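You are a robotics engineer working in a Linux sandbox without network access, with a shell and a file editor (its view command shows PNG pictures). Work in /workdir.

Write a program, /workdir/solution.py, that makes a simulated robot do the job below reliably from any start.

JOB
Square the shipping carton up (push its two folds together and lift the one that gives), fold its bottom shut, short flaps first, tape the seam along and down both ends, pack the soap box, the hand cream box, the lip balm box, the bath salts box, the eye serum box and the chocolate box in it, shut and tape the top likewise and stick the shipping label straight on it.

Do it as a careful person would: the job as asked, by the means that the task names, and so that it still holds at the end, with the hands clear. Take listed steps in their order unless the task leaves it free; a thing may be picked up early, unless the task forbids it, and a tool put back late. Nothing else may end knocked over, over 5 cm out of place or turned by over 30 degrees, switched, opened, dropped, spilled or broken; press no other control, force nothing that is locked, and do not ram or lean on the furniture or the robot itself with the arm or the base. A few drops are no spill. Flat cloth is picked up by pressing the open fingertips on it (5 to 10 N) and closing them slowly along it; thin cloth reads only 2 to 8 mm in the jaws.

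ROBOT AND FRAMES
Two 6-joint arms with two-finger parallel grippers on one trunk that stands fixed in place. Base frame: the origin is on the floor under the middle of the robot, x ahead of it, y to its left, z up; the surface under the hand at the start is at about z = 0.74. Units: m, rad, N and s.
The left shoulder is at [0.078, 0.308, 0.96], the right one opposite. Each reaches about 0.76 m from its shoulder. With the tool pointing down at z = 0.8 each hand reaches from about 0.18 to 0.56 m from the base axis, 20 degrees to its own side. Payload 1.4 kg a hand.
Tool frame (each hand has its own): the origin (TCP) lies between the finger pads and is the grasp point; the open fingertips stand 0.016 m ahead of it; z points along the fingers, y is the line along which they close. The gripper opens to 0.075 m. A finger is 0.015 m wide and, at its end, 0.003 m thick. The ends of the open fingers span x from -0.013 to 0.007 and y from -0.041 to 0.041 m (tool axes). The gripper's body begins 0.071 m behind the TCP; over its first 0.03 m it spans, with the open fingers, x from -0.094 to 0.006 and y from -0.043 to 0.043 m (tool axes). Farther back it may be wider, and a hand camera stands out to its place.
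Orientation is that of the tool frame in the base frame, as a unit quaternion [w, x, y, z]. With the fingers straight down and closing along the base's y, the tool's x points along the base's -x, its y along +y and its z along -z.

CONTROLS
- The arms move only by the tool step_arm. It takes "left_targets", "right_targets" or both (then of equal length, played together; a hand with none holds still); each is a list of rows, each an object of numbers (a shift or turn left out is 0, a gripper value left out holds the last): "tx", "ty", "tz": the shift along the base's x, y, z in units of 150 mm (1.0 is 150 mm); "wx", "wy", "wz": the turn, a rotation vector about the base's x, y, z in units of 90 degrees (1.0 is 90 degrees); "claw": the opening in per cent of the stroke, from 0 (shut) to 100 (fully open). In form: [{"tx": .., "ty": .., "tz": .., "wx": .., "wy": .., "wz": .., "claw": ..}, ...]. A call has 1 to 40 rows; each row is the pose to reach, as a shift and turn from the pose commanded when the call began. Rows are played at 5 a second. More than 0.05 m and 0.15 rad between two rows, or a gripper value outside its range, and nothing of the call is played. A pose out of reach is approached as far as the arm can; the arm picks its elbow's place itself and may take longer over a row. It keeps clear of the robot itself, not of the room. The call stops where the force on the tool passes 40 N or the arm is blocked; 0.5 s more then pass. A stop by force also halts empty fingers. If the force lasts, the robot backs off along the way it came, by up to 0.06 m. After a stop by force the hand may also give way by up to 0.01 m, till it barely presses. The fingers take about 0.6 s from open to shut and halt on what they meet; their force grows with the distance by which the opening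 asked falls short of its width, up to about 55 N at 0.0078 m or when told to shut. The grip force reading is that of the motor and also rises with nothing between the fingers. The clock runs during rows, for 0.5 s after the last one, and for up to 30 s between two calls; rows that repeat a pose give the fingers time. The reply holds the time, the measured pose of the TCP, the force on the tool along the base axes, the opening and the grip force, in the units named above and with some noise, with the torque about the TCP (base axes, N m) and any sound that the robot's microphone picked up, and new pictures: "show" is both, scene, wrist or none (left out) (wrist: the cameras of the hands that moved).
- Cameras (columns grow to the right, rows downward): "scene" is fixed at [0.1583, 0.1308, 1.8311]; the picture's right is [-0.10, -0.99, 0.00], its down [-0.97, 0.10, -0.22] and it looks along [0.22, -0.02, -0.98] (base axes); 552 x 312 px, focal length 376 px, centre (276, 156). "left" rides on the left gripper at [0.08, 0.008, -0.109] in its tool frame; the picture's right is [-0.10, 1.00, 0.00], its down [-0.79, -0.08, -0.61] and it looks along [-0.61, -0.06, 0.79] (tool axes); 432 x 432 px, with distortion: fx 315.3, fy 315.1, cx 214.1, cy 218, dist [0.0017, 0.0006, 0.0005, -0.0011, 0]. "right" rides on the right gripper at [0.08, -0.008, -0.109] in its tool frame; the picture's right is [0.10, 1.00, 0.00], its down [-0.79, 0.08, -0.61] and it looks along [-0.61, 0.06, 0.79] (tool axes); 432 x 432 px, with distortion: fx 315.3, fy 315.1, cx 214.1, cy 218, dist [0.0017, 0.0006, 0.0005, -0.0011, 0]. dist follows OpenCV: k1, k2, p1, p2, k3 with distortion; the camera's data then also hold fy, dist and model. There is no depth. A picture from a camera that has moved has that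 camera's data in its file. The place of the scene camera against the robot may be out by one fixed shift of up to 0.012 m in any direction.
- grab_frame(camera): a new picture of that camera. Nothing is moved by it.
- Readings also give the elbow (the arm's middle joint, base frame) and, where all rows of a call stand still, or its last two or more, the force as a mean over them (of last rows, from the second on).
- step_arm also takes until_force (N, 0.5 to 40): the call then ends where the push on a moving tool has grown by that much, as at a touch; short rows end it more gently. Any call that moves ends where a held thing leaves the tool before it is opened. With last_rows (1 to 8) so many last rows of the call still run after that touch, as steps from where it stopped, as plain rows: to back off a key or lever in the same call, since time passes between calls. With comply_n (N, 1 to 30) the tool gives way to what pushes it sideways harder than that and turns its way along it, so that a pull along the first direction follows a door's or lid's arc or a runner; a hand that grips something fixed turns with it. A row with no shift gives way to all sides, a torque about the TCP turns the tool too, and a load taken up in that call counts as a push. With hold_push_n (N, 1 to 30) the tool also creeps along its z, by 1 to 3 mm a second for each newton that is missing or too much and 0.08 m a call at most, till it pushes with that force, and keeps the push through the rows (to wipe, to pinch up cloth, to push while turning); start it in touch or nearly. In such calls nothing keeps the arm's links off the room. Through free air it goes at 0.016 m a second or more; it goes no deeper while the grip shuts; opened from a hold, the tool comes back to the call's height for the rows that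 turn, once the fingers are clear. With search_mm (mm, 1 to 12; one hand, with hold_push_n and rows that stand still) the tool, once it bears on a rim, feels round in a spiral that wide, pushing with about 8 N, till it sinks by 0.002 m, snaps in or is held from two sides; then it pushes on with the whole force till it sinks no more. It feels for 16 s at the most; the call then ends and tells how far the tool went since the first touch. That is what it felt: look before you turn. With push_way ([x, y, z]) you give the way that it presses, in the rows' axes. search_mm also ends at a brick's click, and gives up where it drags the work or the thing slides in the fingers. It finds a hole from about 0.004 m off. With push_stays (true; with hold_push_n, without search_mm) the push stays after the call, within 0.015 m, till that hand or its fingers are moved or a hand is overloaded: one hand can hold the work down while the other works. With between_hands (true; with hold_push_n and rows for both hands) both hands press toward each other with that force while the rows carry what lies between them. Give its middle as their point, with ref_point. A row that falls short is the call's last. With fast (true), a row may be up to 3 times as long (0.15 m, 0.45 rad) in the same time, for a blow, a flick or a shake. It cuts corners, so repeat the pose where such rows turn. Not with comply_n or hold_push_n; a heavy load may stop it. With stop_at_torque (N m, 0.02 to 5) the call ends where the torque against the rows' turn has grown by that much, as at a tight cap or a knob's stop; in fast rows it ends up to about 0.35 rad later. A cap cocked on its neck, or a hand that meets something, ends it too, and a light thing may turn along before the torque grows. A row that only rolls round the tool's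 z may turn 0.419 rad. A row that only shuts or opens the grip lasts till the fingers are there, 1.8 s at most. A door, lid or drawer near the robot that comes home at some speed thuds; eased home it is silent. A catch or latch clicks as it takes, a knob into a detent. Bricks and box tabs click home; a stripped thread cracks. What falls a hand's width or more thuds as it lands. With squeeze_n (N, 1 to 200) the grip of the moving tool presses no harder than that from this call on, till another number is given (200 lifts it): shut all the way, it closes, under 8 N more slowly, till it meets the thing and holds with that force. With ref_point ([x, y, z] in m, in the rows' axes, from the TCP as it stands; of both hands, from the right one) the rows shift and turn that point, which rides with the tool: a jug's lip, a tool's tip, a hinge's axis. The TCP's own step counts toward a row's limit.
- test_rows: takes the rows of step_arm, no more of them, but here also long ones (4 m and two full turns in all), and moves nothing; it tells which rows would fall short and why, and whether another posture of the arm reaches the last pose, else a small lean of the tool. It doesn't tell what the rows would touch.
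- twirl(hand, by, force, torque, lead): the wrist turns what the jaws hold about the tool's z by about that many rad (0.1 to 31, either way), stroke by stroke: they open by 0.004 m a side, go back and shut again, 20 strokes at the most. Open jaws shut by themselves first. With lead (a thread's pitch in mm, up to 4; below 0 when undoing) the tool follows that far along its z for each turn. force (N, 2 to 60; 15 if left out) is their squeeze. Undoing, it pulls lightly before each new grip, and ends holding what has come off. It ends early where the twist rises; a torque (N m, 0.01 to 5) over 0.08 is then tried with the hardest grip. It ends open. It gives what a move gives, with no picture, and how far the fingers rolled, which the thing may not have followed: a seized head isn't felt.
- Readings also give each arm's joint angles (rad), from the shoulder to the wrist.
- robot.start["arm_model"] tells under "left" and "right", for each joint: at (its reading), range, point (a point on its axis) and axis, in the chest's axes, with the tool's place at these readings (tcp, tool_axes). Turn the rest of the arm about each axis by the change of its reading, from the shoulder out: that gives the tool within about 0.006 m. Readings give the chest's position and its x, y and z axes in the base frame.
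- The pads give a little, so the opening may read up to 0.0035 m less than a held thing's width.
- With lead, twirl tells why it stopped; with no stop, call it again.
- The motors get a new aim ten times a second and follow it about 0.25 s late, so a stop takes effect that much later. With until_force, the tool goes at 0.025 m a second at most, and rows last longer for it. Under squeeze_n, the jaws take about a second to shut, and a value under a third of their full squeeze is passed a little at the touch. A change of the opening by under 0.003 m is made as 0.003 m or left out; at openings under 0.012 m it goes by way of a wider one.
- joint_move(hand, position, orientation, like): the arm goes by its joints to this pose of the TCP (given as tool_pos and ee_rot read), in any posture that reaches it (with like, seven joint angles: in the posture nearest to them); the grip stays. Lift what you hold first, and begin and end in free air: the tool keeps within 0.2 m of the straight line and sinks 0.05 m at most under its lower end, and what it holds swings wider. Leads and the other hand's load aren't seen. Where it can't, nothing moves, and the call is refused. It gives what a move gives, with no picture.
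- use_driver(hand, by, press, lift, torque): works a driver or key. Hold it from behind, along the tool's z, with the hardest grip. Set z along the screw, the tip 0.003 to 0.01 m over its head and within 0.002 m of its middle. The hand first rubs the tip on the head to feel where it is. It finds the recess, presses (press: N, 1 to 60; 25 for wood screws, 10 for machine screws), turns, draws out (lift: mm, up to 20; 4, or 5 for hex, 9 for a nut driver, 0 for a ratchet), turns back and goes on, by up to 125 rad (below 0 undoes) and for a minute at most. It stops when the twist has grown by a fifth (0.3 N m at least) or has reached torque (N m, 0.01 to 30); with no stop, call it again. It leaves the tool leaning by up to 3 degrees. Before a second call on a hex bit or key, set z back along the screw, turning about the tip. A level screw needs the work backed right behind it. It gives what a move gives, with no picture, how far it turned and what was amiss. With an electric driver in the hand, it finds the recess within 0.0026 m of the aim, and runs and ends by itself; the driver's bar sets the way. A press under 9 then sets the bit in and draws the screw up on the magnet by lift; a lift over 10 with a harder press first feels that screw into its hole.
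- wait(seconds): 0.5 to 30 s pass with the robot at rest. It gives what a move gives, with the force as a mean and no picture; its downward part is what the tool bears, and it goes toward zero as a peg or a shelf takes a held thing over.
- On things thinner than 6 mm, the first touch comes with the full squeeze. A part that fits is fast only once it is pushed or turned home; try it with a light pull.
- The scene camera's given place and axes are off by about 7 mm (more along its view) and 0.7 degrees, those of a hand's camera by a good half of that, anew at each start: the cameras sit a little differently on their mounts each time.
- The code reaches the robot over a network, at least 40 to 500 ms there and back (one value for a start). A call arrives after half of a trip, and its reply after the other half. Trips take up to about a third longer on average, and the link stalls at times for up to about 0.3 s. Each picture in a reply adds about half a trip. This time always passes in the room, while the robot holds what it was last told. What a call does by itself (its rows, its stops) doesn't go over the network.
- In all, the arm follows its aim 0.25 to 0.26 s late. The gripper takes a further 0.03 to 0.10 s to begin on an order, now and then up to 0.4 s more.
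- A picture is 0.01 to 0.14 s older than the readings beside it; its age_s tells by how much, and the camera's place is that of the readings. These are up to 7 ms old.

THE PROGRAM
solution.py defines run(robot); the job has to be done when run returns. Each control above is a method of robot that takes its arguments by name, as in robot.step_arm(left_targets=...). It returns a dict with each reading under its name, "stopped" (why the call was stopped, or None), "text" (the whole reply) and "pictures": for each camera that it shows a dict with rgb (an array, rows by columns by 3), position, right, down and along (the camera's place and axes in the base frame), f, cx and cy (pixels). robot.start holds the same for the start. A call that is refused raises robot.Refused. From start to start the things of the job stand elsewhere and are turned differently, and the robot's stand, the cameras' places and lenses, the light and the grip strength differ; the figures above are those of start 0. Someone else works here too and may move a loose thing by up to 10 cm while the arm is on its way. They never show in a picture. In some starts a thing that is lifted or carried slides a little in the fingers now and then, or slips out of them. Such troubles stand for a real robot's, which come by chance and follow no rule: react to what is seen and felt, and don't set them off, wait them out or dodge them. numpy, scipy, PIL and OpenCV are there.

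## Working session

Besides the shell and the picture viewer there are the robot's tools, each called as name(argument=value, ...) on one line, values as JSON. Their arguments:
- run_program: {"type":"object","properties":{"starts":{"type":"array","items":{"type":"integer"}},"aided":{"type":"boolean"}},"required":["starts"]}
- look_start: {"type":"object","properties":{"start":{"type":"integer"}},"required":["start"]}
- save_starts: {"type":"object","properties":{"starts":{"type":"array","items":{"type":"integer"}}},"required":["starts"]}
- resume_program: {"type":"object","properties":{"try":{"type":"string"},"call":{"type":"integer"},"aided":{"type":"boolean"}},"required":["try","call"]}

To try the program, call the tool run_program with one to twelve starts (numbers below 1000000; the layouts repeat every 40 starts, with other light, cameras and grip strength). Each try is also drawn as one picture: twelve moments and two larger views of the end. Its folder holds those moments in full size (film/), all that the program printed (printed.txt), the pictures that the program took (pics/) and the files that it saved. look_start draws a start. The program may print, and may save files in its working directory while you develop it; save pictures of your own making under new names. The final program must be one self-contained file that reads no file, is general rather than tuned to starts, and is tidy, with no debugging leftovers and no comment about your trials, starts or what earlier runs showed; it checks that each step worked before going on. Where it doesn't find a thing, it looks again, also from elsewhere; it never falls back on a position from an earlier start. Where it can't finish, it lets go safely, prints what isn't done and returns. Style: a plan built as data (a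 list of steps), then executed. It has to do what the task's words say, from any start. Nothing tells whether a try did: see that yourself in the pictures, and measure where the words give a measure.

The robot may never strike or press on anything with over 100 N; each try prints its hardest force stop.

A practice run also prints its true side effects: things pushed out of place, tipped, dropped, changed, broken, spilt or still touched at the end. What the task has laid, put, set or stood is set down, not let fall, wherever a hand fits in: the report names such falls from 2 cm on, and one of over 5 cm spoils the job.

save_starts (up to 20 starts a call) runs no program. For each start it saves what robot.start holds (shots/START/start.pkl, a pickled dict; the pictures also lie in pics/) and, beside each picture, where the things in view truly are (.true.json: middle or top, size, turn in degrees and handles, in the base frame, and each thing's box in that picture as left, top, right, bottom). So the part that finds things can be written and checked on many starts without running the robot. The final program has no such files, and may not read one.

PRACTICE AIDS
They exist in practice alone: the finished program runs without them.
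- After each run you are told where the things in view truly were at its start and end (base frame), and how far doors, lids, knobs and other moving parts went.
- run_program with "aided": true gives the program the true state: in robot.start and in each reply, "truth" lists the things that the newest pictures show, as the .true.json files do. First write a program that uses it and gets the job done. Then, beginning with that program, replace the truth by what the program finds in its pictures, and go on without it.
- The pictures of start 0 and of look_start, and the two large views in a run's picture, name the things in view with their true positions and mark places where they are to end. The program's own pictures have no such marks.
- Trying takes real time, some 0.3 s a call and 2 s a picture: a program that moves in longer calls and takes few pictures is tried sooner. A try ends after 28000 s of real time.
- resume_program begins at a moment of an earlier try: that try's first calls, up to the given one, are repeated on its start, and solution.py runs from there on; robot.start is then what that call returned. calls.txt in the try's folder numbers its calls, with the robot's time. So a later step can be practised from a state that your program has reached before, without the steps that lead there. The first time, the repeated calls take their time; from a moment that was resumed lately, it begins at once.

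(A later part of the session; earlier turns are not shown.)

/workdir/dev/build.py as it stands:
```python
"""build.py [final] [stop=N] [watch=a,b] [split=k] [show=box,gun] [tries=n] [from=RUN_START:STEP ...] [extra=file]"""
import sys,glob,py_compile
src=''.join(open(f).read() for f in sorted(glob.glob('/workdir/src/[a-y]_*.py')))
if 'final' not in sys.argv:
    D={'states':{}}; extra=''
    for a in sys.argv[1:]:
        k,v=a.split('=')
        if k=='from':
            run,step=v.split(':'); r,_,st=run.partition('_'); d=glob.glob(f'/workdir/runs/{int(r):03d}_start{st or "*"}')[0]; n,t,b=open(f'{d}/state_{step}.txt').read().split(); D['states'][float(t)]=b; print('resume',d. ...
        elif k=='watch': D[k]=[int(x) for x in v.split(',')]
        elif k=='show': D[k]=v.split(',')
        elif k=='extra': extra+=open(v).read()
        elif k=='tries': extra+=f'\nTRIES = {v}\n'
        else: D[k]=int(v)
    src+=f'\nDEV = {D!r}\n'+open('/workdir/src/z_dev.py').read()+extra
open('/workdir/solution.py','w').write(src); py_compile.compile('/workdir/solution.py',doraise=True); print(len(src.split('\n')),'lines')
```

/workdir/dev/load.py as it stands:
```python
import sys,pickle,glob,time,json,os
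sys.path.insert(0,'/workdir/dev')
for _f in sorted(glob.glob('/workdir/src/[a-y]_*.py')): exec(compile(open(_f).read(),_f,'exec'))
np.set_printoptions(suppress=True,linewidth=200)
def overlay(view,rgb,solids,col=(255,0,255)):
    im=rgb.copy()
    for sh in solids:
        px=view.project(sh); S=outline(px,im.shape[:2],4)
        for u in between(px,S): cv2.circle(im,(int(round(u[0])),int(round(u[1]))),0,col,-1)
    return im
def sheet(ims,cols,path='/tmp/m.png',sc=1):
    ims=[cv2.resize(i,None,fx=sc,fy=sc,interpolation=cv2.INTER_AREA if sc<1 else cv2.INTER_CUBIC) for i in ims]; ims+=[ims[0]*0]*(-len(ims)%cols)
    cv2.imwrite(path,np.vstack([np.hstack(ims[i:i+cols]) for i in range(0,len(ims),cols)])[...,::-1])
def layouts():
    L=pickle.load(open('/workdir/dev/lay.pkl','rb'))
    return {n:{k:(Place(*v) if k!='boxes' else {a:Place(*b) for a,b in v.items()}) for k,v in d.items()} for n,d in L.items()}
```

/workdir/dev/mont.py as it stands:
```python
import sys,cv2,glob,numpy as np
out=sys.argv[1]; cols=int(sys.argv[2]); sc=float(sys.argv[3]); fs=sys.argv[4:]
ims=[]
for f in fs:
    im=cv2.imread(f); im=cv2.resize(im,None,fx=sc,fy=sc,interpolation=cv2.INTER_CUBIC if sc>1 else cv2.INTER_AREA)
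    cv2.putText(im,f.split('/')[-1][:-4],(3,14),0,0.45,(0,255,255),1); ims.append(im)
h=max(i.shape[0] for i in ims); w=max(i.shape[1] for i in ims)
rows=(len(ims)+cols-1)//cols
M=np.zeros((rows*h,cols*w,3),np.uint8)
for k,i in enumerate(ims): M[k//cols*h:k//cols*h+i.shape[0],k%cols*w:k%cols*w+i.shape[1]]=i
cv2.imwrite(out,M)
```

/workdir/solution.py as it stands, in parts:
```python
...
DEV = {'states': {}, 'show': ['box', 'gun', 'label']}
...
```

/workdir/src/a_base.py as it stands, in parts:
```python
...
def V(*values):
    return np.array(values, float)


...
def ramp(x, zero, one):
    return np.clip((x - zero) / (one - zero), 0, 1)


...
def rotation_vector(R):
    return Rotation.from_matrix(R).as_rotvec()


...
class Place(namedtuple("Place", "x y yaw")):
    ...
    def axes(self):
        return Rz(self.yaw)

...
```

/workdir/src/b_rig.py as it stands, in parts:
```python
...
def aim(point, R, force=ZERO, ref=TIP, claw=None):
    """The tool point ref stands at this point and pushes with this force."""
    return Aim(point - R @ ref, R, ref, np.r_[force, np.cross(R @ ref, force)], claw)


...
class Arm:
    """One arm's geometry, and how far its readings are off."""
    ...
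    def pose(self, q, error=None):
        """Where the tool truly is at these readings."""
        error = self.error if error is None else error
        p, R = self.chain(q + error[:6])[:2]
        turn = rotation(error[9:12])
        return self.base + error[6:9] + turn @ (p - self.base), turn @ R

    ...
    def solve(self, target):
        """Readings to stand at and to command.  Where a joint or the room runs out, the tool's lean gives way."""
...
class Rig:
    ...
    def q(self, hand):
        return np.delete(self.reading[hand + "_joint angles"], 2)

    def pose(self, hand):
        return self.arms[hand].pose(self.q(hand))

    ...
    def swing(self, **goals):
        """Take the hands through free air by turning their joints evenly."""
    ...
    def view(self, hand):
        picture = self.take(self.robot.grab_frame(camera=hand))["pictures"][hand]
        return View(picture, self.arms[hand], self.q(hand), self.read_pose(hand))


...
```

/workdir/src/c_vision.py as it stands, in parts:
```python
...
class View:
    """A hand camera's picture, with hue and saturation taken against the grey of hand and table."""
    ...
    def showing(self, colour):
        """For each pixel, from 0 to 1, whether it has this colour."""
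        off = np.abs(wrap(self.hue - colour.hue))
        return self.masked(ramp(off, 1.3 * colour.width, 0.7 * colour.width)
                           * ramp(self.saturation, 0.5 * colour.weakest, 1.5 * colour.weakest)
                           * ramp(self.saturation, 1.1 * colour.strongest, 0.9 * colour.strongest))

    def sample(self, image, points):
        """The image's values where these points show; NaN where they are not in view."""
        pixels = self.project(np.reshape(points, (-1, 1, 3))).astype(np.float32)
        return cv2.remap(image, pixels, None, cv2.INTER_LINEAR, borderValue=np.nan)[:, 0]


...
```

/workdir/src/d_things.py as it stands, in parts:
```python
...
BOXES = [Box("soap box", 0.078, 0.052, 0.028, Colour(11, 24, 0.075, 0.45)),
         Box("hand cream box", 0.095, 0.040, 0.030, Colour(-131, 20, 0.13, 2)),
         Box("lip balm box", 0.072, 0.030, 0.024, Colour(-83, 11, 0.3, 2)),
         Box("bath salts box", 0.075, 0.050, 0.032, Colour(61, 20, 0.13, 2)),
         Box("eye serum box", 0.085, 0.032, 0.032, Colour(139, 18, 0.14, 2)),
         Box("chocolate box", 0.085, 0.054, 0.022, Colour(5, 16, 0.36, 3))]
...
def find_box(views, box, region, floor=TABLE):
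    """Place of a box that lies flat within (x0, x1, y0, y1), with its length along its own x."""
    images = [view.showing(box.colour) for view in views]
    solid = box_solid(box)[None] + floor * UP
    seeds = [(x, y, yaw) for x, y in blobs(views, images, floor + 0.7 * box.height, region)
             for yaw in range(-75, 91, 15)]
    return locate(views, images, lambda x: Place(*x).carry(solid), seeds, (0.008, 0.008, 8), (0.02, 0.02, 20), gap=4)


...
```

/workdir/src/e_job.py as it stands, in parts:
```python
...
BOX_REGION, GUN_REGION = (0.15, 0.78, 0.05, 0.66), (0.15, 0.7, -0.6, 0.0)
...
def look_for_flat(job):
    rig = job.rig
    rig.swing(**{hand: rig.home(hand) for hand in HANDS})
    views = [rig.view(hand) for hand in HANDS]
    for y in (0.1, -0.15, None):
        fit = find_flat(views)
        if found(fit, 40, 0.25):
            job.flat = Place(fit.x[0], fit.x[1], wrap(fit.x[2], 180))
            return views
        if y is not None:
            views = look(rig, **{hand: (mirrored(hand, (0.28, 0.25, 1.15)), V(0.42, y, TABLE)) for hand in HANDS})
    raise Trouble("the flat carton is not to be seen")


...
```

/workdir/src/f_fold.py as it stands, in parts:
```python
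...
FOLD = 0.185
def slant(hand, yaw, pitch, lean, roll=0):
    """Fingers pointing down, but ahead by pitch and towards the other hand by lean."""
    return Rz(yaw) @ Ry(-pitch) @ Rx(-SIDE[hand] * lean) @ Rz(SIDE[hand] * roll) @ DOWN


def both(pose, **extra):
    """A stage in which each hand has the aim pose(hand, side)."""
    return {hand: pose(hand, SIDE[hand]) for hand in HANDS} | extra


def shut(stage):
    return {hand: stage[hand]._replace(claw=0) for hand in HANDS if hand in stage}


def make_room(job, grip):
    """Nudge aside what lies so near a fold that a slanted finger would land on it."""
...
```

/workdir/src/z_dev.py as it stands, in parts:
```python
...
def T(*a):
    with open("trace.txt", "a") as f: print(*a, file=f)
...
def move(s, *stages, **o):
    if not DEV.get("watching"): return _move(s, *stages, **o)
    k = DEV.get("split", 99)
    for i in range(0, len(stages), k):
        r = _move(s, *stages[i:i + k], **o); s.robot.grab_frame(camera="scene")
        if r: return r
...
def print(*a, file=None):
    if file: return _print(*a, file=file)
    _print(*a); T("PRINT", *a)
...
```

```bash
cd /workdir; ls runs | tail -5; ls runs/061_start8 runs/061_start8/pics | head -70; cat runs/061_start8/trace.txt | cut -c1-220
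```

```text
060_start24
060_start34
060_start6
060_start8
061_start8
runs/061_start8:
calls.txt
film
film.png
log.pkl
pics
printed.txt
solution.py
state_1.txt
trace.txt

runs/061_start8/pics:
000_left.json
000_left.png
000_right.json
000_right.png
000_scene.json
000_scene.png
002_left.json
002_left.png
003_right.json
003_right.png
006_left.json
006_left.png
007_right.json
007_right.png
010_left.json
010_left.png
011_right.json
011_right.png
014_left.json
014_left.png
015_right.json
015_right.png
018_left.json
018_left.png
019_right.json
019_right.png
022_left.json
022_left.png
023_right.json
023_right.png
027_left.json
027_left.png
028_right.json
028_right.png
031_left.json
031_left.png
032_right.json
032_right.png
034_left.json
034_left.png
035_right.json
035_right.png
038_left.json
038_left.png
039_right.json
039_right.png
041_left.json
041_left.png
042_right.json
042_right.png
==== 0 calibrate the arms
[1] t=4 | l [0.182 0.226 1.066] e[ 1 -0 -1] r0 F[ 0  0 -0] op75 | r [ 0.18  -0.227  1.068] e[ 0 -1  0] r0 F[-1  1  1] op75 
[2] left t=4 C[0.471, 0.225, 0.742] y-83 t0 soap[0.407, 0.404, 0.754] y-78.0 t90 in[0.43, 0.22, 0.818] hand[0.37, 0.532, 0.755] y-74.0 t90 lip[0.522, 0.413, 0.752] y-108.0 t90 bath[0.531, 0.547, 0.756] y-106.0 t90 eye[0.
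[3] right t=4 C[0.471, 0.225, 0.742] y-83 t0 soap[0.407, 0.404, 0.754] y-78.0 t90 in[0.43, 0.22, 0.818] hand[0.37, 0.532, 0.755] y-74.0 t90 lip[0.522, 0.413, 0.752] y-108.0 t90 bath[0.531, 0.547, 0.756] y-106.0 t90 eye[0
    fit [0.467 0.153 4.487] share 0.34 n 82
[4] t=10 | l [0.381 0.266 0.972] e[-1 -1 -1] r1 F[-1 -1 -0] op75 | r [ 0.218 -0.137  1.097] e[ 1 -1 -1] r0 F[-1 -0  0] op75 
[5] left t=10 C[0.471, 0.225, 0.742] y-83 t0 soap[0.407, 0.404, 0.754] y-78.0 t90 in[0.43, 0.22, 0.818] hand[0.37, 0.532, 0.755] y-74.0 t90 lip[0.522, 0.413, 0.752] y-108.0 t90 bath[0.531, 0.547, 0.756] y-106.0 t90 eye[0
[6] right t=10 C[0.471, 0.225, 0.742] y-83 t0 soap[0.407, 0.404, 0.754] y-78.0 t90 in[0.43, 0.22, 0.818] hand[0.37, 0.532, 0.755] y-74.0 t90 lip[0.522, 0.413, 0.752] y-108.0 t90 bath[0.531, 0.547, 0.756] y-106.0 t90 eye[
[7] t=16 | l [0.444 0.32  0.971] e[-2  0  2] r1 F[-1 -1 -0] op75 | r [ 0.272 -0.301  1.049] e[-0  1 -1] r1 F[-1  1 -2] op75 
[8] left t=16 C[0.471, 0.225, 0.742] y-83 t0 soap[0.407, 0.404, 0.754] y-78.0 t90 in[0.43, 0.22, 0.818] hand[0.37, 0.532, 0.755] y-74.0 t90 lip[0.522, 0.413, 0.752] y-108.0 t90 bath[0.531, 0.547, 0.756] y-106.0 t90 eye[0
[9] right t=16 C[0.471, 0.225, 0.742] y-83 t0 soap[0.407, 0.404, 0.754] y-78.0 t90 in[0.43, 0.22, 0.818] hand[0.37, 0.532, 0.755] y-74.0 t90 lip[0.522, 0.413, 0.752] y-108.0 t90 bath[0.531, 0.547, 0.756] y-106.0 t90 eye[
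[10] t=25 | l [0.433 0.251 0.94 ] e[-1  2 -1] r0 F[-0 -0 -0] op75 | r [ 0.434 -0.221  0.997] e[ 0 -1  1] r0 F[-1 -0 -1] op75 
[11] left t=25 soap[0.407, 0.404, 0.754] y-78.0 t90 in[0.43, 0.22, 0.818] hand[0.37, 0.532, 0.755] y-74.0 t90 lip[0.522, 0.413, 0.752] y-108.0 t90 bath[0.531, 0.547, 0.756] y-106.0 t90 eye[0.625, 0.405, 0.756] y-90.0 t90
[12] right t=25 soap[0.407, 0.404, 0.754] y-78.0 t90 in[0.43, 0.22, 0.818] hand[0.37, 0.532, 0.755] y-74.0 t90 lip[0.522, 0.413, 0.752] y-108.0 t90 bath[0.531, 0.547, 0.756] y-106.0 t90 eye[0.625, 0.405, 0.756] y-90.0 t9
[13] t=35 | l [0.281 0.325 1.007] e[ 1 -0  2] r1 F[ 1 -1  2] op75 | r [ 0.443 -0.263  0.996] e[0 2 1] r1 F[-1  2  1] op75 
[14] left t=35 soap[0.407, 0.404, 0.754] y-78.0 t90 in[0.43, 0.22, 0.818] hand[0.37, 0.532, 0.755] y-74.0 t90 lip[0.522, 0.413, 0.752] y-108.0 t90 bath[0.531, 0.547, 0.756] y-106.0 t90 eye[0.625, 0.405, 0.756] y-90.0 t90
[15] right t=35 soap[0.407, 0.404, 0.754] y-78.0 t90 in[0.43, 0.22, 0.818] hand[0.37, 0.532, 0.755] y-74.0 t90 lip[0.522, 0.413, 0.752] y-108.0 t90 bath[0.531, 0.547, 0.756] y-106.0 t90 eye[0.625, 0.405, 0.756] y-90.0 t9
[16] t=40 | l [0.229 0.2   1.077] e[ 0 -1 -1] r1 F[ 2  1 -1] op75 | r [ 0.364 -0.207  0.984] e[ 0 -0 -1] r1 F[0 0 0] op75 
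[17] left t=40 soap[0.407, 0.404, 0.754] y-78.0 t90 in[0.43, 0.22, 0.818] hand[0.37, 0.532, 0.755] y-74.0 t90 lip[0.522, 0.413, 0.752] y-108.0 t90 bath[0.531, 0.547, 0.756] y-106.0 t90 eye[0.625, 0.405, 0.756] y-90.0 t90
[18] right t=40 soap[0.407, 0.404, 0.754] y-78.0 t90 in[0.43, 0.22, 0.818] hand[0.37, 0.532, 0.755] y-74.0 t90 lip[0.522, 0.413, 0.752] y-108.0 t90 bath[0.531, 0.547, 0.756] y-106.0 t90 eye[0.625, 0.405, 0.756] y-90.0 t9
    arms [0.479 0.152 7.22 ] share 0.95 n 1280 [ 0.6  0.5 -0.8 -1.9  0.1  2.4] [-0.2  0.7 -0.4  3.4 -1.8  0.5]
==== 1 find the things
[20] t=53 | l [0.346 0.508 0.993] e[ 1 -1 -0] r1 F[-1 -1 -1] op75 | r [ 0.362 -0.189  1.023] e[ 1 -0 -2] r1 F[-2 -1 -1] op75 
[21] left t=53 C[0.471, 0.225, 0.742] y-83 t0 soap[0.407, 0.404, 0.754] y-78.0 t90 in[0.43, 0.22, 0.818] hand[0.37, 0.532, 0.755] y-74.0 t90 lip[0.522, 0.413, 0.752] y-108.0 t90 bath[0.531, 0.547, 0.756] y-106.0 t90 eye[
[22] right t=53 C[0.471, 0.225, 0.742] y-83 t0 soap[0.407, 0.404, 0.754] y-78.0 t90 hand[0.37, 0.532, 0.755] y-74.0 t90 lip[0.522, 0.413, 0.752] y-108.0 t90 bath[0.531, 0.547, 0.756] y-106.0 t90 eye[0.625, 0.405, 0.756] 
[23] t=56 | l [0.468 0.414 1.012] e[ 0 -1  1] r1 F[-6 -1 -4] op75 | r [ 0.409 -0.144  1.029] e[ 4  2 -1] r1 F[2 1 1] op75 
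[24] left t=56 C[0.471, 0.225, 0.742] y-83 t0 soap[0.407, 0.404, 0.754] y-78.0 t90 hand[0.37, 0.532, 0.755] y-74.0 t90 lip[0.522, 0.413, 0.752] y-108.0 t90 bath[0.531, 0.547, 0.756] y-106.0 t90 eye[0.625, 0.405, 0.756] y
[25] right t=56 C[0.471, 0.225, 0.742] y-83 t0 soap[0.407, 0.404, 0.754] y-78.0 t90 hand[0.37, 0.532, 0.755] y-74.0 t90 lip[0.522, 0.413, 0.752] y-108.0 t90 bath[0.531, 0.547, 0.756] y-106.0 t90 eye[0.625, 0.405, 0.756] 
    fit [ 0.4    0.406 12.913] share 0.53 n 29
    fit [ 0.368  0.535 16.231] share 0.78 n 51
    fit [  0.525   0.414 -16.848] share 0.86 n 73
    fit [  0.533   0.549 -16.184] share 0.92 n 91
    fit [ 0.628  0.407 -0.012] share 0.95 n 74
    fit [ 0.683  0.491 25.011] share 1.07 n 49
    fit [ 0.484 -0.106 -0.95 ] share 1.00 n 139
    fit [ 0.409 -0.314  1.761] share 1.00 n 87
[26] t=60 | l [0.358 0.529 1.007] e[ 4 -1 -2] r0 F[2 1 2] op75 | r [ 0.334 -0.266  1.047] e[ 0 -1 -2] r0 F[1 1 2] op75 
[27] left t=60 C[0.471, 0.225, 0.742] y-83 t0 soap[0.407, 0.404, 0.754] y-78.0 t90 hand[0.37, 0.532, 0.755] y-74.0 t90 lip[0.522, 0.413, 0.752] y-108.0 t90 bath[0.531, 0.547, 0.756] y-106.0 t90 eye[0.625, 0.405, 0.756] y
[28] right t=60 C[0.471, 0.225, 0.742] y-83 t0 soap[0.407, 0.404, 0.754] y-78.0 t90 hand[0.37, 0.532, 0.755] y-74.0 t90 lip[0.522, 0.413, 0.752] y-108.0 t90 bath[0.531, 0.547, 0.756] y-106.0 t90 eye[0.625, 0.405, 0.756] 
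    fit [ 0.405  0.407 12.89 ] share 0.57 n 61
    fit [ 0.369  0.533 16.407] share 0.84 n 87
    fit [  0.525   0.414 -16.943] share 0.90 n 108
    fit [  0.533   0.55  -16.454] share 0.98 n 142
    fit [0.628 0.407 0.354] share 0.97 n 107
    fit [ 0.682  0.492 24.643] share 1.04 n 85
    fit [ 0.485 -0.107 -0.674] share 0.99 n 201
    fit [ 0.409 -0.315  2.618] share 0.89 n 138
[29] t=64 | l [0.523 0.446 0.99 ] e[-0 -0  5] r1 F[-3 -0 -2] op75 | r [ 0.454 -0.182  1.016] e[6 2 1] r2 F[-2  0 -0] op75 
[30] left t=64 C[0.471, 0.225, 0.742] y-83 t0 soap[0.407, 0.404, 0.754] y-78.0 t90 hand[0.37, 0.532, 0.755] y-74.0 t90 lip[0.522, 0.413, 0.752] y-108.0 t90 bath[0.531, 0.547, 0.756] y-106.0 t90 eye[0.625, 0.405, 0.756] y
[31] right t=64 C[0.471, 0.225, 0.742] y-83 t0 soap[0.407, 0.404, 0.754] y-78.0 t90 hand[0.37, 0.532, 0.755] y-74.0 t90 lip[0.522, 0.413, 0.752] y-108.0 t90 bath[0.531, 0.547, 0.756] y-106.0 t90 eye[0.625, 0.405, 0.756] 
    fit [ 0.401  0.406 12.828] share 0.55 n 70
    fit [ 0.369  0.533 16.407] share 0.84 n 87
    fit [  0.525   0.414 -17.045] share 0.93 n 160
    fit [  0.533   0.549 -16.194] share 0.96 n 172
    fit [0.628 0.406 0.117] share 0.97 n 154
    fit [ 0.682  0.49  24.549] share 1.02 n 135
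    fit [ 0.484 -0.107 -0.687] share 0.97 n 282
    fit [ 0.409 -0.315  2.618] share 0.89 n 138
[32] t=69 | l [0.3   0.469 0.994] e[ 1 -1  1] r1 F[3 1 0] op75 | r [ 0.333 -0.145  1.002] e[2 2 0] r0 F[1 0 1] op75 
[33] left t=69 C[0.471, 0.225, 0.742] y-83 t0 soap[0.407, 0.404, 0.754] y-78.0 t90 hand[0.37, 0.532, 0.755] y-74.0 t90 lip[0.522, 0.413, 0.752] y-108.0 t90 bath[0.531, 0.547, 0.756] y-106.0 t90 eye[0.625, 0.405, 0.756] y
[34] right t=69 C[0.471, 0.225, 0.742] y-83 t0 soap[0.407, 0.404, 0.754] y-78.0 t90 hand[0.37, 0.532, 0.755] y-74.0 t90 lip[0.522, 0.413, 0.752] y-108.0 t90 bath[0.531, 0.547, 0.756] y-106.0 t90 eye[0.625, 0.405, 0.756] 
    fit [ 0.405  0.407 12.488] share 0.49 n 95
    fit [ 0.368  0.535 15.039] share 0.86 n 137
    fit [  0.525   0.414 -17.037] share 0.89 n 173
    fit [  0.533   0.549 -16.279] share 0.93 n 204
    fit [ 0.628  0.407 -0.054] share 0.98 n 170
    fit [ 0.682  0.49  24.549] share 1.02 n 135
    fit [ 0.483 -0.107 -0.728] share 0.98 n 358
    fit [ 0.409 -0.314  1.695] share 0.84 n 160
PRINT find the things: not all the things are to be seen
PRINT FAILED 1 find the things
```

```bash
cd /workdir; python3 dev/mont.py /tmp/m.png 3 1.2 runs/061_start8/pics/0{27,31,34}_left.png; python3 - <<'E'
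import cv2,numpy as np
im=cv2.imread('/tmp/m.png'); print(im.shape)
E
```

```text
(518, 1554, 3)
```

View /tmp/m.png

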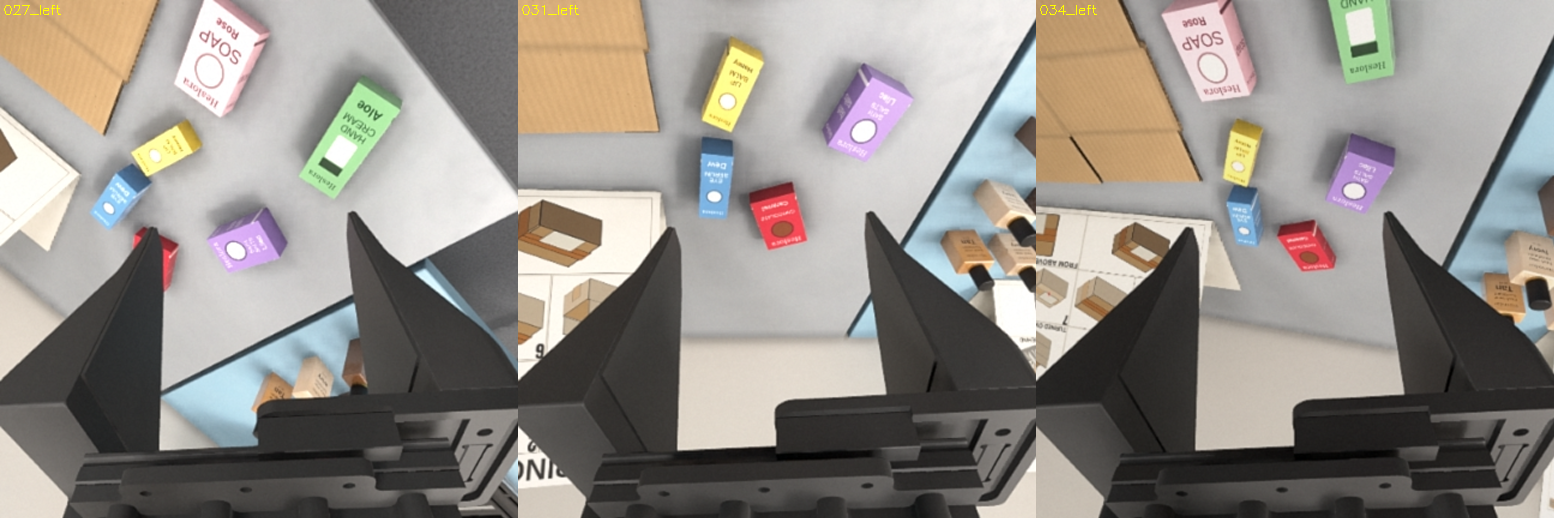

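```bash
cd /workdir; cat > dev/rv.py <<'E'
"""views of a run, rebuilt offline with the calibrated arms of its state file"""
exec(open('/workdir/dev/load.py').read())
import pickle as _pk, io as _io, zlib as _zl, base64 as _b64
class _U(_pk.Unpickler):
    def persistent_load(s,n): return None if n=='SPY' else globals()[n]
def rundir(r):
    a,_,st=str(r).partition('_'); return glob.glob(f'/workdir/runs/{int(a):03d}_start{st or "*"}')[0]
def state(r,k=None):
    d=rundir(r); fs=sorted(glob.glob(d+'/state_*.txt'),key=lambda f:int(f.split('_')[-1][:-4])); f=fs[-1] if k is None else f'{d}/state_{k}.txt'
    return _U(_io.BytesIO(_zl.decompress(_b64.b64decode(open(f).read().split()[2])))).load()[2]
def log(r):
    out=[]; f=open(rundir(r)+'/log.pkl','rb')
    while True:
        try: out.append(_pk.load(f))
        except EOFError: return out
def views(r,job=None):
    """dict n -> (view, rgb, truth)"""
    d=rundir(r); job=job or state(r); L=log(r); files=sorted(glob.glob(d+'/pics/*.png')); files=[f for f in files if not os.path.basename(f).startswith('000')]
    grabs=[]; rd={}
    for e in L:
        rd.update(e)
        if e['call']=='grab_frame': grabs.append(dict(rd))
    files=files[-len(grabs):]; out={}
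    for f,e in zip(files,grabs):
        h=f[:-4].split('_')[-1]
        if h=='scene': continue
        pic=json.load(open(f[:-4]+'.json')); pic['rgb']=cv2.imread(f)[...,::-1].copy()
        w,x,y,z=e[h+'_ee_rot']; v=View(pic,job.rig.arms[h],np.delete(e[h+'_joint angles'],2),(V(*e[h+'_tool_pos']),Rotation.from_quat([x,y,z,w]).as_matrix())); v.rgb=pic['rgb']; v.truth=e.get('truth'); v.file=f; out[e['n']]=v
    return out
E
cat runs/061_start8/pics/027_left.json | head -30 | tr -d '\n '; echo
python3 - <<'E'
exec(open('/workdir/dev/rv.py').read())
vs=views(61); L=[v for n,v in vs.items() if v.arm.name=='left']
box=BOXES[0]; ims=[]
for v in L:
    c=v.showing(box.colour)
    around=cv2.medianBlur(np.uint8(np.clip(v.light,0,255)),121).astype(float)
    g=ramp(v.light-around,15,35)*ramp(v.light,205,225)
    ims+= [v.rgb, np.dstack([np.nan_to_num(c)*255,g*255,0*g]).astype(np.uint8)]
sheet(ims,8,sc=0.45)
E
```

```text
{"position":[0.2663,0.4773,1.0975],"right":[-0.6288,0.7034,-0.3315],"down":[0.4846,0.688,0.5403],"along":[0.6081,0.1791,-0.7734],"f":315.3,"cx":214.1,"cy":218.0,"fy":315.1,"dist":[0.0017,0.0006,0.0005,-0.0011,0],"model":"radial","age_s":0.039}
```

View /tmp/m.png

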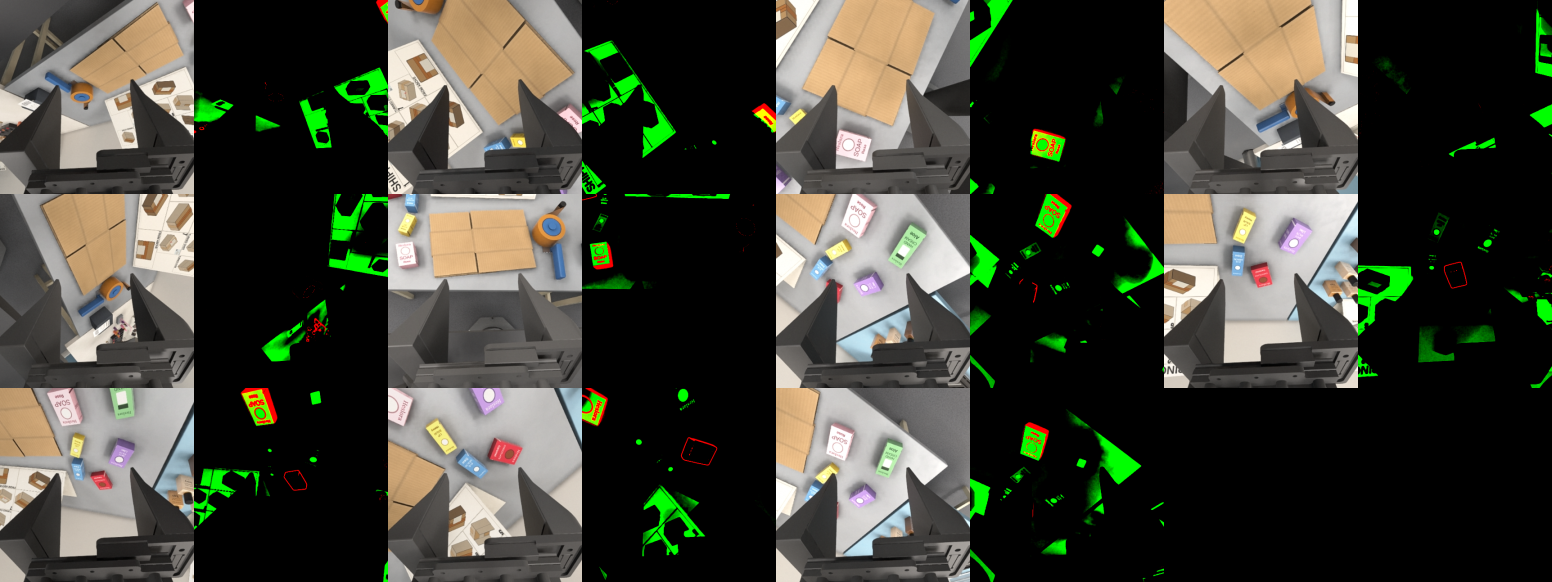

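```bash
cd /workdir; python3 - <<'E'
import re
p='src/c_vision.py'; s=open(p).read()
s=s.replace('''    def sample(self, image, points):''','''    def showing_pale(self, colour):
        """The same, with the patches next to it that are so bright that their colour is washed out."""
        image = self.showing(colour)
        around = cv2.medianBlur(np.uint8(np.clip(self.light, 0, 255)), 121)
        near = cv2.dilate(cv2.erode(np.uint8(image > 0.5), np.ones((3, 3))), np.ones((35, 35)))
        return np.maximum(image, np.float32(near * ramp(self.light - around, 10, 30) * ramp(self.light, 205, 225)))

    def sample(self, image, points):''')
open(p,'w').write(s)
p='src/d_things.py'; s=open(p).read()
s=s.replace("images = [view.showing(box.colour) for view in views]","images = [view.showing_pale(box.colour) for view in views]")
open(p,'w').write(s)
E
python3 - <<'E'
exec(open('/workdir/dev/rv.py').read())
vs=views(61); L=[v for n,v in vs.items() if v.arm.name=='left' and n>20]
for k in (2,3,5):
  t=time.time()
  for b in BOXES:
    f=find_box(L[:k],b,BOX_REGION); print(k,b.name,f.x.round(3),round(f.share,2),f.count)
  print(time.time()-t)
E
```

```text
2 soap box [ 0.405  0.406 13.054] 1.0 58
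2 hand cream box [ 0.368  0.535 16.165] 0.78 51
2 lip balm box [  0.525   0.414 -16.871] 0.86 73
2 bath salts box [  0.533   0.549 -16.15 ] 0.92 91
2 eye serum box [0.628 0.407 0.015] 0.95 74
2 chocolate box [ 0.683  0.491 25.011] 1.07 49
0.1989758014678955
3 soap box [ 0.406  0.406 13.332] 1.0 108
3 hand cream box [ 0.369  0.533 16.405] 0.84 87
3 lip balm box [  0.525   0.414 -16.94 ] 0.9 108
3 bath salts box [  0.533   0.55  -16.422] 0.98 142
3 eye serum box [0.628 0.407 0.358] 0.96 106
3 chocolate box [ 0.682  0.492 24.643] 1.04 85
0.30288004875183105
5 soap box [ 0.406  0.407 12.511] 0.87 169
5 hand cream box [ 0.368  0.535 15.01 ] 0.86 137
5 lip balm box [  0.525   0.414 -17.032] 0.89 173
5 bath salts box [  0.533   0.549 -16.263] 0.93 204
5 eye serum box [ 0.628  0.407 -0.055] 0.98 170
5 chocolate box [ 0.682  0.49  24.549] 1.02 135
0.48972439765930176
```

```bash
cd /workdir; sed -i 's/if found(fit, 40, 0.25):/if found(fit, 30, 0.12):/' src/e_job.py; python3 dev/build.py from=61:1 tries=1; tail -3 runs/061_start8/calls.txt; sed -n 15,22p runs/061_start8/calls.txt | cut -c1-150
```

```text
resume 061_start8 call 18
1161 lines
32 68.8 s step_arm
33 69.2 s grab_frame
34 69.7 s grab_frame
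15 35.8 s grab_frame
16 40.5 s step_arm
17 40.8 s grab_frame
18 41.4 s grab_frame
19 51.1 s step_arm
20 53.2 s step_arm
21 53.5 s grab_frame
22 54.0 s grab_frame
```

resume_program(try="061_start8", call=18, aided=true)

```text
start 8: the program ran to its end; ended at 75 s after 12 calls; force stops 0; side effects: order box is still touched; order box left is still touched; order box back is still touched; picture: runs/062_start8/film.png
truly, at the start (base frame, m): shipping carton middle [0.471, 0.225, 0.742], turned -83.0 degrees; soap box middle [0.407, 0.404, 0.754], turned -78.0 degrees; hand cream box middle [0.37, 0.532, 0.755], turned -74.0 degrees; lip balm box middle [0.522, 0.413, 0.752], turned -108.0 degrees; bath salts box middle [0.531, 0.547, 0.756], turned -106.0 degrees; eye serum box middle [0.625, 0.405, 0.756], turned -90.0 degrees; chocolate box middle [0.678, 0.488, 0.751], turned -66.0 degrees; shipping label middle [0.41, -0.317, 0.815], turned -89.0 degrees; shipping carton back bottom flap middle [0.404, 0.066, 0.751], turned to 0.0 degrees (shut 90.0, open 0.0); shipping carton left bottom flap middle [0.385, 0.25, 0.748], turned to 0.0 degrees (shut 90.0, open 0.0); shipping carton front bottom flap middle [0.386, 0.215, 0.742], turned to 0.0 degrees (shut 90.0, open 0.0); shipping carton back wall middle [0.49, 0.077, 0.751], turned to 178.0 degrees (shut 90.0, open 0.0); shipping carton left wall middle [0.467, 0.26, 0.748], turned to 2.0 degrees (shut 90.0, open 0.0); blue tape gun middle [0.485, -0.108, 0.769], turned 0.0 degrees; shipping carton left top flap middle [0.549, 0.27, 0.748], turned to 0.0 degrees (shut 90.0, open 0.0); shipping carton back top flap middle [0.575, 0.087, 0.751], turned to 0.0 degrees (shut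 90.0, open 0.0)
truly, at the end (base frame, m): shipping carton middle [0.473, 0.225, 0.742], turned -83.0 degrees; soap box middle [0.407, 0.405, 0.754], turned -77.0 degrees; hand cream box middle [0.37, 0.532, 0.755], turned -74.0 degrees; lip balm box middle [0.522, 0.413, 0.752], turned -108.0 degrees; bath salts box middle [0.531, 0.547, 0.756], turned -106.0 degrees; eye serum box middle [0.625, 0.405, 0.756], turned -90.0 degrees; chocolate box middle [0.678, 0.488, 0.751], turned -66.0 degrees; shipping label middle [0.41, -0.317, 0.815], turned -89.0 degrees; shipping carton right wall middle [0.496, 0.041, 0.744], turned to 2.0 degrees (shut 90.0, open 0.0); blue tape gun middle [0.488, -0.123, 0.769], turned -2.0 degrees; shipping carton left wall middle [0.468, 0.259, 0.748], turned to 2.0 degrees (shut 90.0, open 0.0); shipping carton right bottom flap middle [0.414, 0.031, 0.744], turned to -0.0 degrees (shut 90.0, open 0.0); shipping carton left bottom flap middle [0.387, 0.249, 0.748], turned to 0.0 degrees (shut 90.0, open 0.0); shipping carton back wall middle [0.492, 0.076, 0.751], turned to 178.0 degrees (shut 90.0, open 0.0); shipping carton back bottom flap middle [0.406, 0.065, 0.751], turned to 0.0 degrees (shut 90.0, open 0.0); shipping carton front bottom flap middle [0.387, 0.214, 0.742], turned to 0.0 degrees (shut 90.0, open 0.0)
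truly, parts that move: shipping carton back bottom flap turns from 90 (shut) to 0 (open) degrees: 0 at the start, 0 to 0 on the way, 0 at the end; shipping carton left bottom flap turns from 90 (shut) to 0 (open) degrees: 0 at the start, 0 to 0 on the way, 0 at the end; shipping carton front bottom flap turns from 90 (shut) to 0 (open) degrees: 0 at the start, 0 to 0 on the way, 0 at the end; shipping carton back wall turns from 90 (shut) to 0 (open) degrees: 178 at the start, 178 to 178 on the way, 178 at the end; shipping carton left wall turns from 90 (shut) to 0 (open) degrees: 2 at the start, 2 to 2 on the way, 2 at the end; shipping carton left top flap turns from 90 (shut) to 0 (open) degrees: 0 at the start, 0 to 0 on the way, 0 at the end; shipping carton back top flap turns from 90 (shut) to 0 (open) degrees: 0 at the start, 0 to 0 on the way, 0 at the end; shipping carton front top flap turns from 90 (shut) to 0 (open) degrees: 0 at the start, 0 to 0 on the way, 0 at the end
square the carton up: the move was stopped: stopped in row 8 (right hand): the arm was blocked; the commanded pose is now the measured one
FAILED 2 square the carton up
```

```bash
cd /workdir; cat runs/062_start8/trace.txt | cut -c1-220; ls runs/062_start8/film
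```

```text
==== 1 find the things
[20] t=52 | l [0.346 0.507 0.993] e[ 2 -2  0] r1 F[-1 -2 -1] op75 | r [ 0.362 -0.189  1.022] e[ 1  0 -3] r1 F[-1 -0 -1] op75 
[21] left t=52 C[0.471, 0.225, 0.742] y-83 t0 in[0.43, 0.22, 0.818] Bb0 Lb0 Lw2 Rb-0
[22] right t=52 C[0.471, 0.225, 0.742] y-83 t0 Bb0 Fb0 Lb0 Lw2 Rb-0
[23] t=56 | l [0.468 0.414 1.012] e[ 0 -1  0] r1 F[-0 -1 -1] op75 | r [ 0.409 -0.143  1.029] e[ 5  3 -1] r1 F[2 1 1] op75 
[24] left t=56 C[0.471, 0.225, 0.742] y-83 t0 Fb0 Ft0 Lb0 Lt0 Lw2 Rb-0
[25] right t=56 C[0.471, 0.225, 0.742] y-83 t0 Fb0 Ft0 Lb0 Lt0 Lw2 Rb-0
    fit [ 0.406  0.406 12.582] share 0.81 n 47
    fit [ 0.369  0.532 16.348] share 0.78 n 51
    fit [  0.525   0.415 -16.966] share 0.86 n 73
    fit [  0.533   0.55  -16.394] share 1.00 n 99
    fit [ 0.628  0.406 -0.087] share 1.00 n 79
    fit [ 0.682  0.492 24.94 ] share 1.09 n 50
    fit [ 0.485 -0.106 -0.789] share 1.00 n 139
    fit [ 0.409 -0.314  2.556] share 1.00 n 87
==== 2 square the carton up
[26] t=60 | l [0.438 0.323 0.85 ] e[ 1 -2 -0] r1 F[ 3 -0 -0] op0 | r [ 0.482 -0.029  0.851] e[ 0 -4  1] r1 F[-4 -4 -1] op0 
[27] t=66 | l [0.431 0.343 0.827] e[-4 -0 -3] r1 F[-2  0 -1] op0 | r [ 0.483 -0.047  0.826] e[-1 -3 -4] r1 F[-2 -1  0] op0 
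[28] t=69 | l [0.434 0.345 0.852] e[-1 -2  2] r1 F[-2 -2 -0] op0 | r [ 0.484 -0.046  0.848] e[-0  0 -2] r0 F[ 2  1 -0] op0 
[29] t=72 | l [0.436 0.347 0.743] e[1 1 8] r1 F[-3  0  5] op0 | r [ 0.486 -0.045  0.741] e[2 1 6] r1 F[0 0 0] op0 
[30] NOTE ['stopped in row 8 (right hand): the arm was blocked; the commanded pose is now the measured one']
[30] t=75 | l [0.434 0.332 0.744] e[-2 -5  1] r1 F[-1  2  1] op0 | r [ 0.478 -0.033  0.744] e[-6 10  2] r2 F[-0 -2 -0] op0 stopped in row 8 (right hand): the arm was blocked; the commanded pose is now the measured one
PRINT square the carton up: the move was stopped: stopped in row 8 (right hand): the arm was blocked; the commanded pose is now the measured one
PRINT FAILED 2 square the carton up
00_0s.png
01_10s.png
02_16s.png
03_25s.png
04_35s.png
05_40s.png
06_40s.png
07_51s.png
08_56s.png
09_66s.png
10_72s.png
11_75s.png
```

View /workdir/runs/062_start8/film.png

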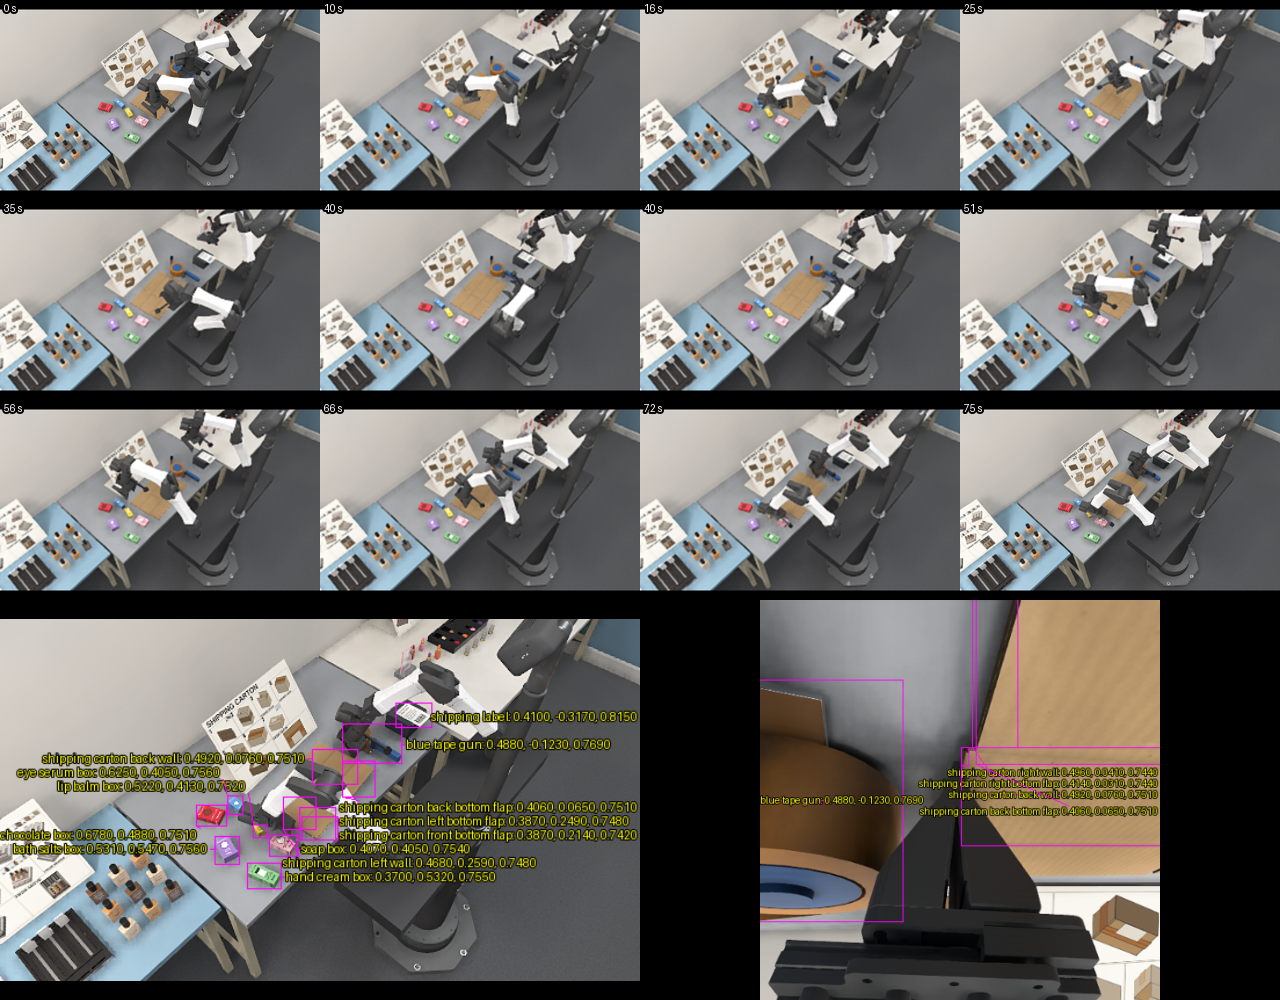

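```bash
cd /workdir; python3 - <<'E'
exec(open('/workdir/dev/fake.py').read())
def lag(h,t):
    a=Arm(h); q,c=a.solve(t); p,R=a.pose(q); p2,R2=a.pose(c); return f"lag {np.linalg.norm(p2-p)*1000:.0f} turn {np.linalg.norm(rotation_vector(R2@R.T)):.2f} dq {(c-q).round(2)} q {q.round(2)}"
for n in (0,8):
    flat=layouts()[n]['flat']; print(flat)
    for F in (14,17,21):
      for lean in (6,20):
        print(n,F,lean,'R',lag('right',aim(flat(-0.0,-0.194,0.742),slant('right',flat.yaw,20,lean),flat.axes@V(0,F,-1))))
    print(n,'L',lag('left',aim(flat(-0.0,0.189,0.742),slant('left',flat.yaw,15,35),flat.axes@V(0,-21,-2))))
E
grep -l "blocked" runs/*/printed.txt runs/*/calls.txt 2>/dev/null | head -20; tail -3 runs/062_start8/calls.txt
```

```text
Place(x=np.float64(0.38341142838268905), y=np.float64(0.09855556302831989), yaw=15.0)
0 14 6 R lag 78 turn 0.29 dq [ 0.07 -0.   -0.01 -0.07 -0.25  0.06] q [0.48 0.69 1.84 0.25 1.54 0.21]
0 14 20 R lag 70 turn 0.26 dq [ 0.07  0.   -0.01 -0.03 -0.23  0.06] q [0.37 0.7  1.87 0.18 1.26 0.11]
0 17 6 R lag 95 turn 0.35 dq [ 0.09 -0.   -0.02 -0.09 -0.3   0.07] q [0.48 0.69 1.84 0.25 1.54 0.21]
0 17 20 R lag 85 turn 0.32 dq [ 0.09 -0.   -0.01 -0.04 -0.28  0.07] q [0.37 0.7  1.87 0.18 1.26 0.11]
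0 21 6 R lag 117 turn 0.43 dq [ 0.11 -0.01 -0.02 -0.11 -0.37  0.09] q [0.48 0.69 1.84 0.25 1.54 0.21]
0 21 20 R lag 105 turn 0.39 dq [ 0.11 -0.   -0.01 -0.05 -0.35  0.09] q [0.37 0.7  1.87 0.18 1.26 0.11]
0 L lag 68 turn 0.32 dq [ 0.07  0.01  0.01  0.02 -0.3   0.07] q [-0.31  0.48  2.42  0.07  0.96 -0.06]
Place(x=np.float64(0.48014020075538605), y=np.float64(0.15055903862690084), yaw=7.0)
8 14 6 R lag 94 turn 0.31 dq [ 0.08 -0.01 -0.02 -0.13 -0.23  0.06] q [0.51 0.96 1.33 0.49 1.6  0.36]
8 14 20 R lag 84 turn 0.28 dq [ 0.08 -0.01 -0.02 -0.09 -0.22  0.06] q [0.42 0.92 1.45 0.34 1.34 0.29]
8 17 6 R lag 115 turn 0.38 dq [ 0.1  -0.01 -0.03 -0.16 -0.28  0.07] q [0.51 0.96 1.33 0.49 1.6  0.36]
8 17 20 R lag 102 turn 0.34 dq [ 0.1  -0.01 -0.02 -0.11 -0.27  0.07] q [0.42 0.92 1.45 0.34 1.34 0.29]
8 21 6 R lag 142 turn 0.47 dq [ 0.12 -0.02 -0.03 -0.2  -0.35  0.09] q [0.51 0.96 1.33 0.49 1.6  0.36]
8 21 20 R lag 127 turn 0.42 dq [ 0.12 -0.01 -0.03 -0.14 -0.33  0.09] q [0.42 0.92 1.45 0.34 1.34 0.29]
8 L lag 95 turn 0.37 dq [ 0.1   0.02  0.03  0.11 -0.3   0.07] q [-0.35  0.84  1.69  0.52  0.92 -0.28]
runs/009_start19/printed.txt
runs/050_start13/printed.txt
runs/051_start13/printed.txt
runs/062_start8/printed.txt
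28 69.0 s step_arm
29 71.6 s step_arm
30 74.6 s step_arm
```

```bash
cd /workdir; cat > dev/x1.py <<'E'
def _after(job):
    rig, flat = job.rig, job.flat; grip = -0.02
    make_room(job, grip)
    first = True
    for pitch, lean, rate in ((20, 6, 1), (20, 6, 3), (20, -10, 1), (20, 20, 1), (20, 20, 4), (35, 10, 1)):
        start = {"left": slant("left", flat.yaw, 15, 35), "right": slant("right", flat.yaw, pitch, lean)}
        beside = lambda z, **e: both(lambda hand, side: aim(flat(grip, side * (FOLD + 0.013), z), start[hand]), **e)
        if first: rig.swing(**shut(beside(0.85))); first = False
        rig.move(beside(0.76, step=0.025), beside(0.738, step=0.005))
        def push(F):
            return {"left": aim(flat(grip, FOLD + 0.004, 0.742), start["left"], flat.axes @ V(0, -F, -2)), "right": aim(flat(grip, -FOLD - 0.009, 0.742), start["right"], flat.axes @ V(0, F, -1))}
        rig.move(beside(0.748), push(3))
        Fs = list(range(4, 29, rate)); r = rig.move(*(push(F) for F in Fs), may_stop=True)
        lag = lambda h, F: round(1000 * np.linalg.norm(np.subtract(*(rig.arms[h].pose(q)[0] for q in rig.arms[h].solve(push(F)[h])))))
        if r:
            k = int(r.split("row ")[1].split()[0]); F = Fs[min(k, len(Fs)) - 1]; T("RES", pitch, lean, rate, "F", F, "lag", lag("left", F), lag("right", F), r[:45])
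        else: T("RES", pitch, lean, rate, "no stop", lag("left", Fs[-1]), lag("right", Fs[-1])); rig.move(push(0))
        rig.move(beside(0.76))
DEV["after"] = _after
E
python3 dev/build.py from=62:2 stop=2 extra=dev/x1.py; grep -B6 -A3 blocked runs/051_start13/printed.txt | cut -c1-200 | head -40
```

```text
resume 062_start8 call 25
1178 lines
[67] near roller [   4. -139.  -32.] [-3. -0. -3.]
[68] f0 roller [   4. -111.  -33.] [-2. -1. -5.]
[69] f2 roller [   3. -109.  -32.] [-1. -2. -2.]
[70] f4 roller [   2. -107.  -28.] [-0. -4. -5.]
  [71] NOTE ['heard: rip, snap', 'stopped in row 2 (right hand): the arm was blocked; the commanded pose is now the measured one']
[71] f6 roller [ -22. -123.  -63.] [ 0.  0. -2.]
  [72] NOTE ['heard: rip, snap', 'stopped in row 12 (right hand): the arm was blocked; the commanded pose is now the measured one']
[72] f6 roller [   4. -114.  -23.] [ 0. -1. -4.]
[73] : C[0.377, 0.042, 0.864] yaw -83.0 tilt 90 Bb=77.9 Bw=92.6 Fb=80.4 Lb=89.5 Lw=87.4 Rb=89.4 Rt=-1.2 Rw=87.4
[74] off roller [ 26. -84.  73.] [ 0. -0. -6.]
--
[80] : C[0.377, 0.042, 0.864] yaw -83.0 tilt 90 Bb=80.8 Bw=92.6 Fb=80 Ft=0.1 Lb=89.4 Lw=87.4 Rb=89.5 Rt=-1.2 Rw=87.4
  [82] NOTE ['left hand out of reach, approached as far as the arm can: row 2 (row 2: the arm would meet the other arm; shor']
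[85] roll roller [  5. 149.  37.] [0. 2. 0.]
[87] rise roller [ 15. 246.  92.] [-3. -5. -6.]
[89] cut-85 roller [ 12. 247.  85.] [ 2.  3. -3.]
[91] cut-75 roller [ 15. 244.  91.] [ 2.  3. -3.]
  [93] NOTE ['stopped in row 4 (right hand): the arm was blocked; the commanded pose is now the measured one']
[93] cut-65 roller [  5. 226.  47.] [ 0.  0. -3.]
  [95] NOTE ['stopped in row 11 (right hand): the arm was blocked; the commanded pose is now the measured one']
[95] away roller [  6. 196.  88.] [-0.  0. -3.]
[97] : C[0.377, 0.038, 0.864] yaw -83.0 tilt 90 Bb=53.2 Bw=91.3 Fb=53.1 Lb=88.1 Lt=-0 Lw=88.7
```

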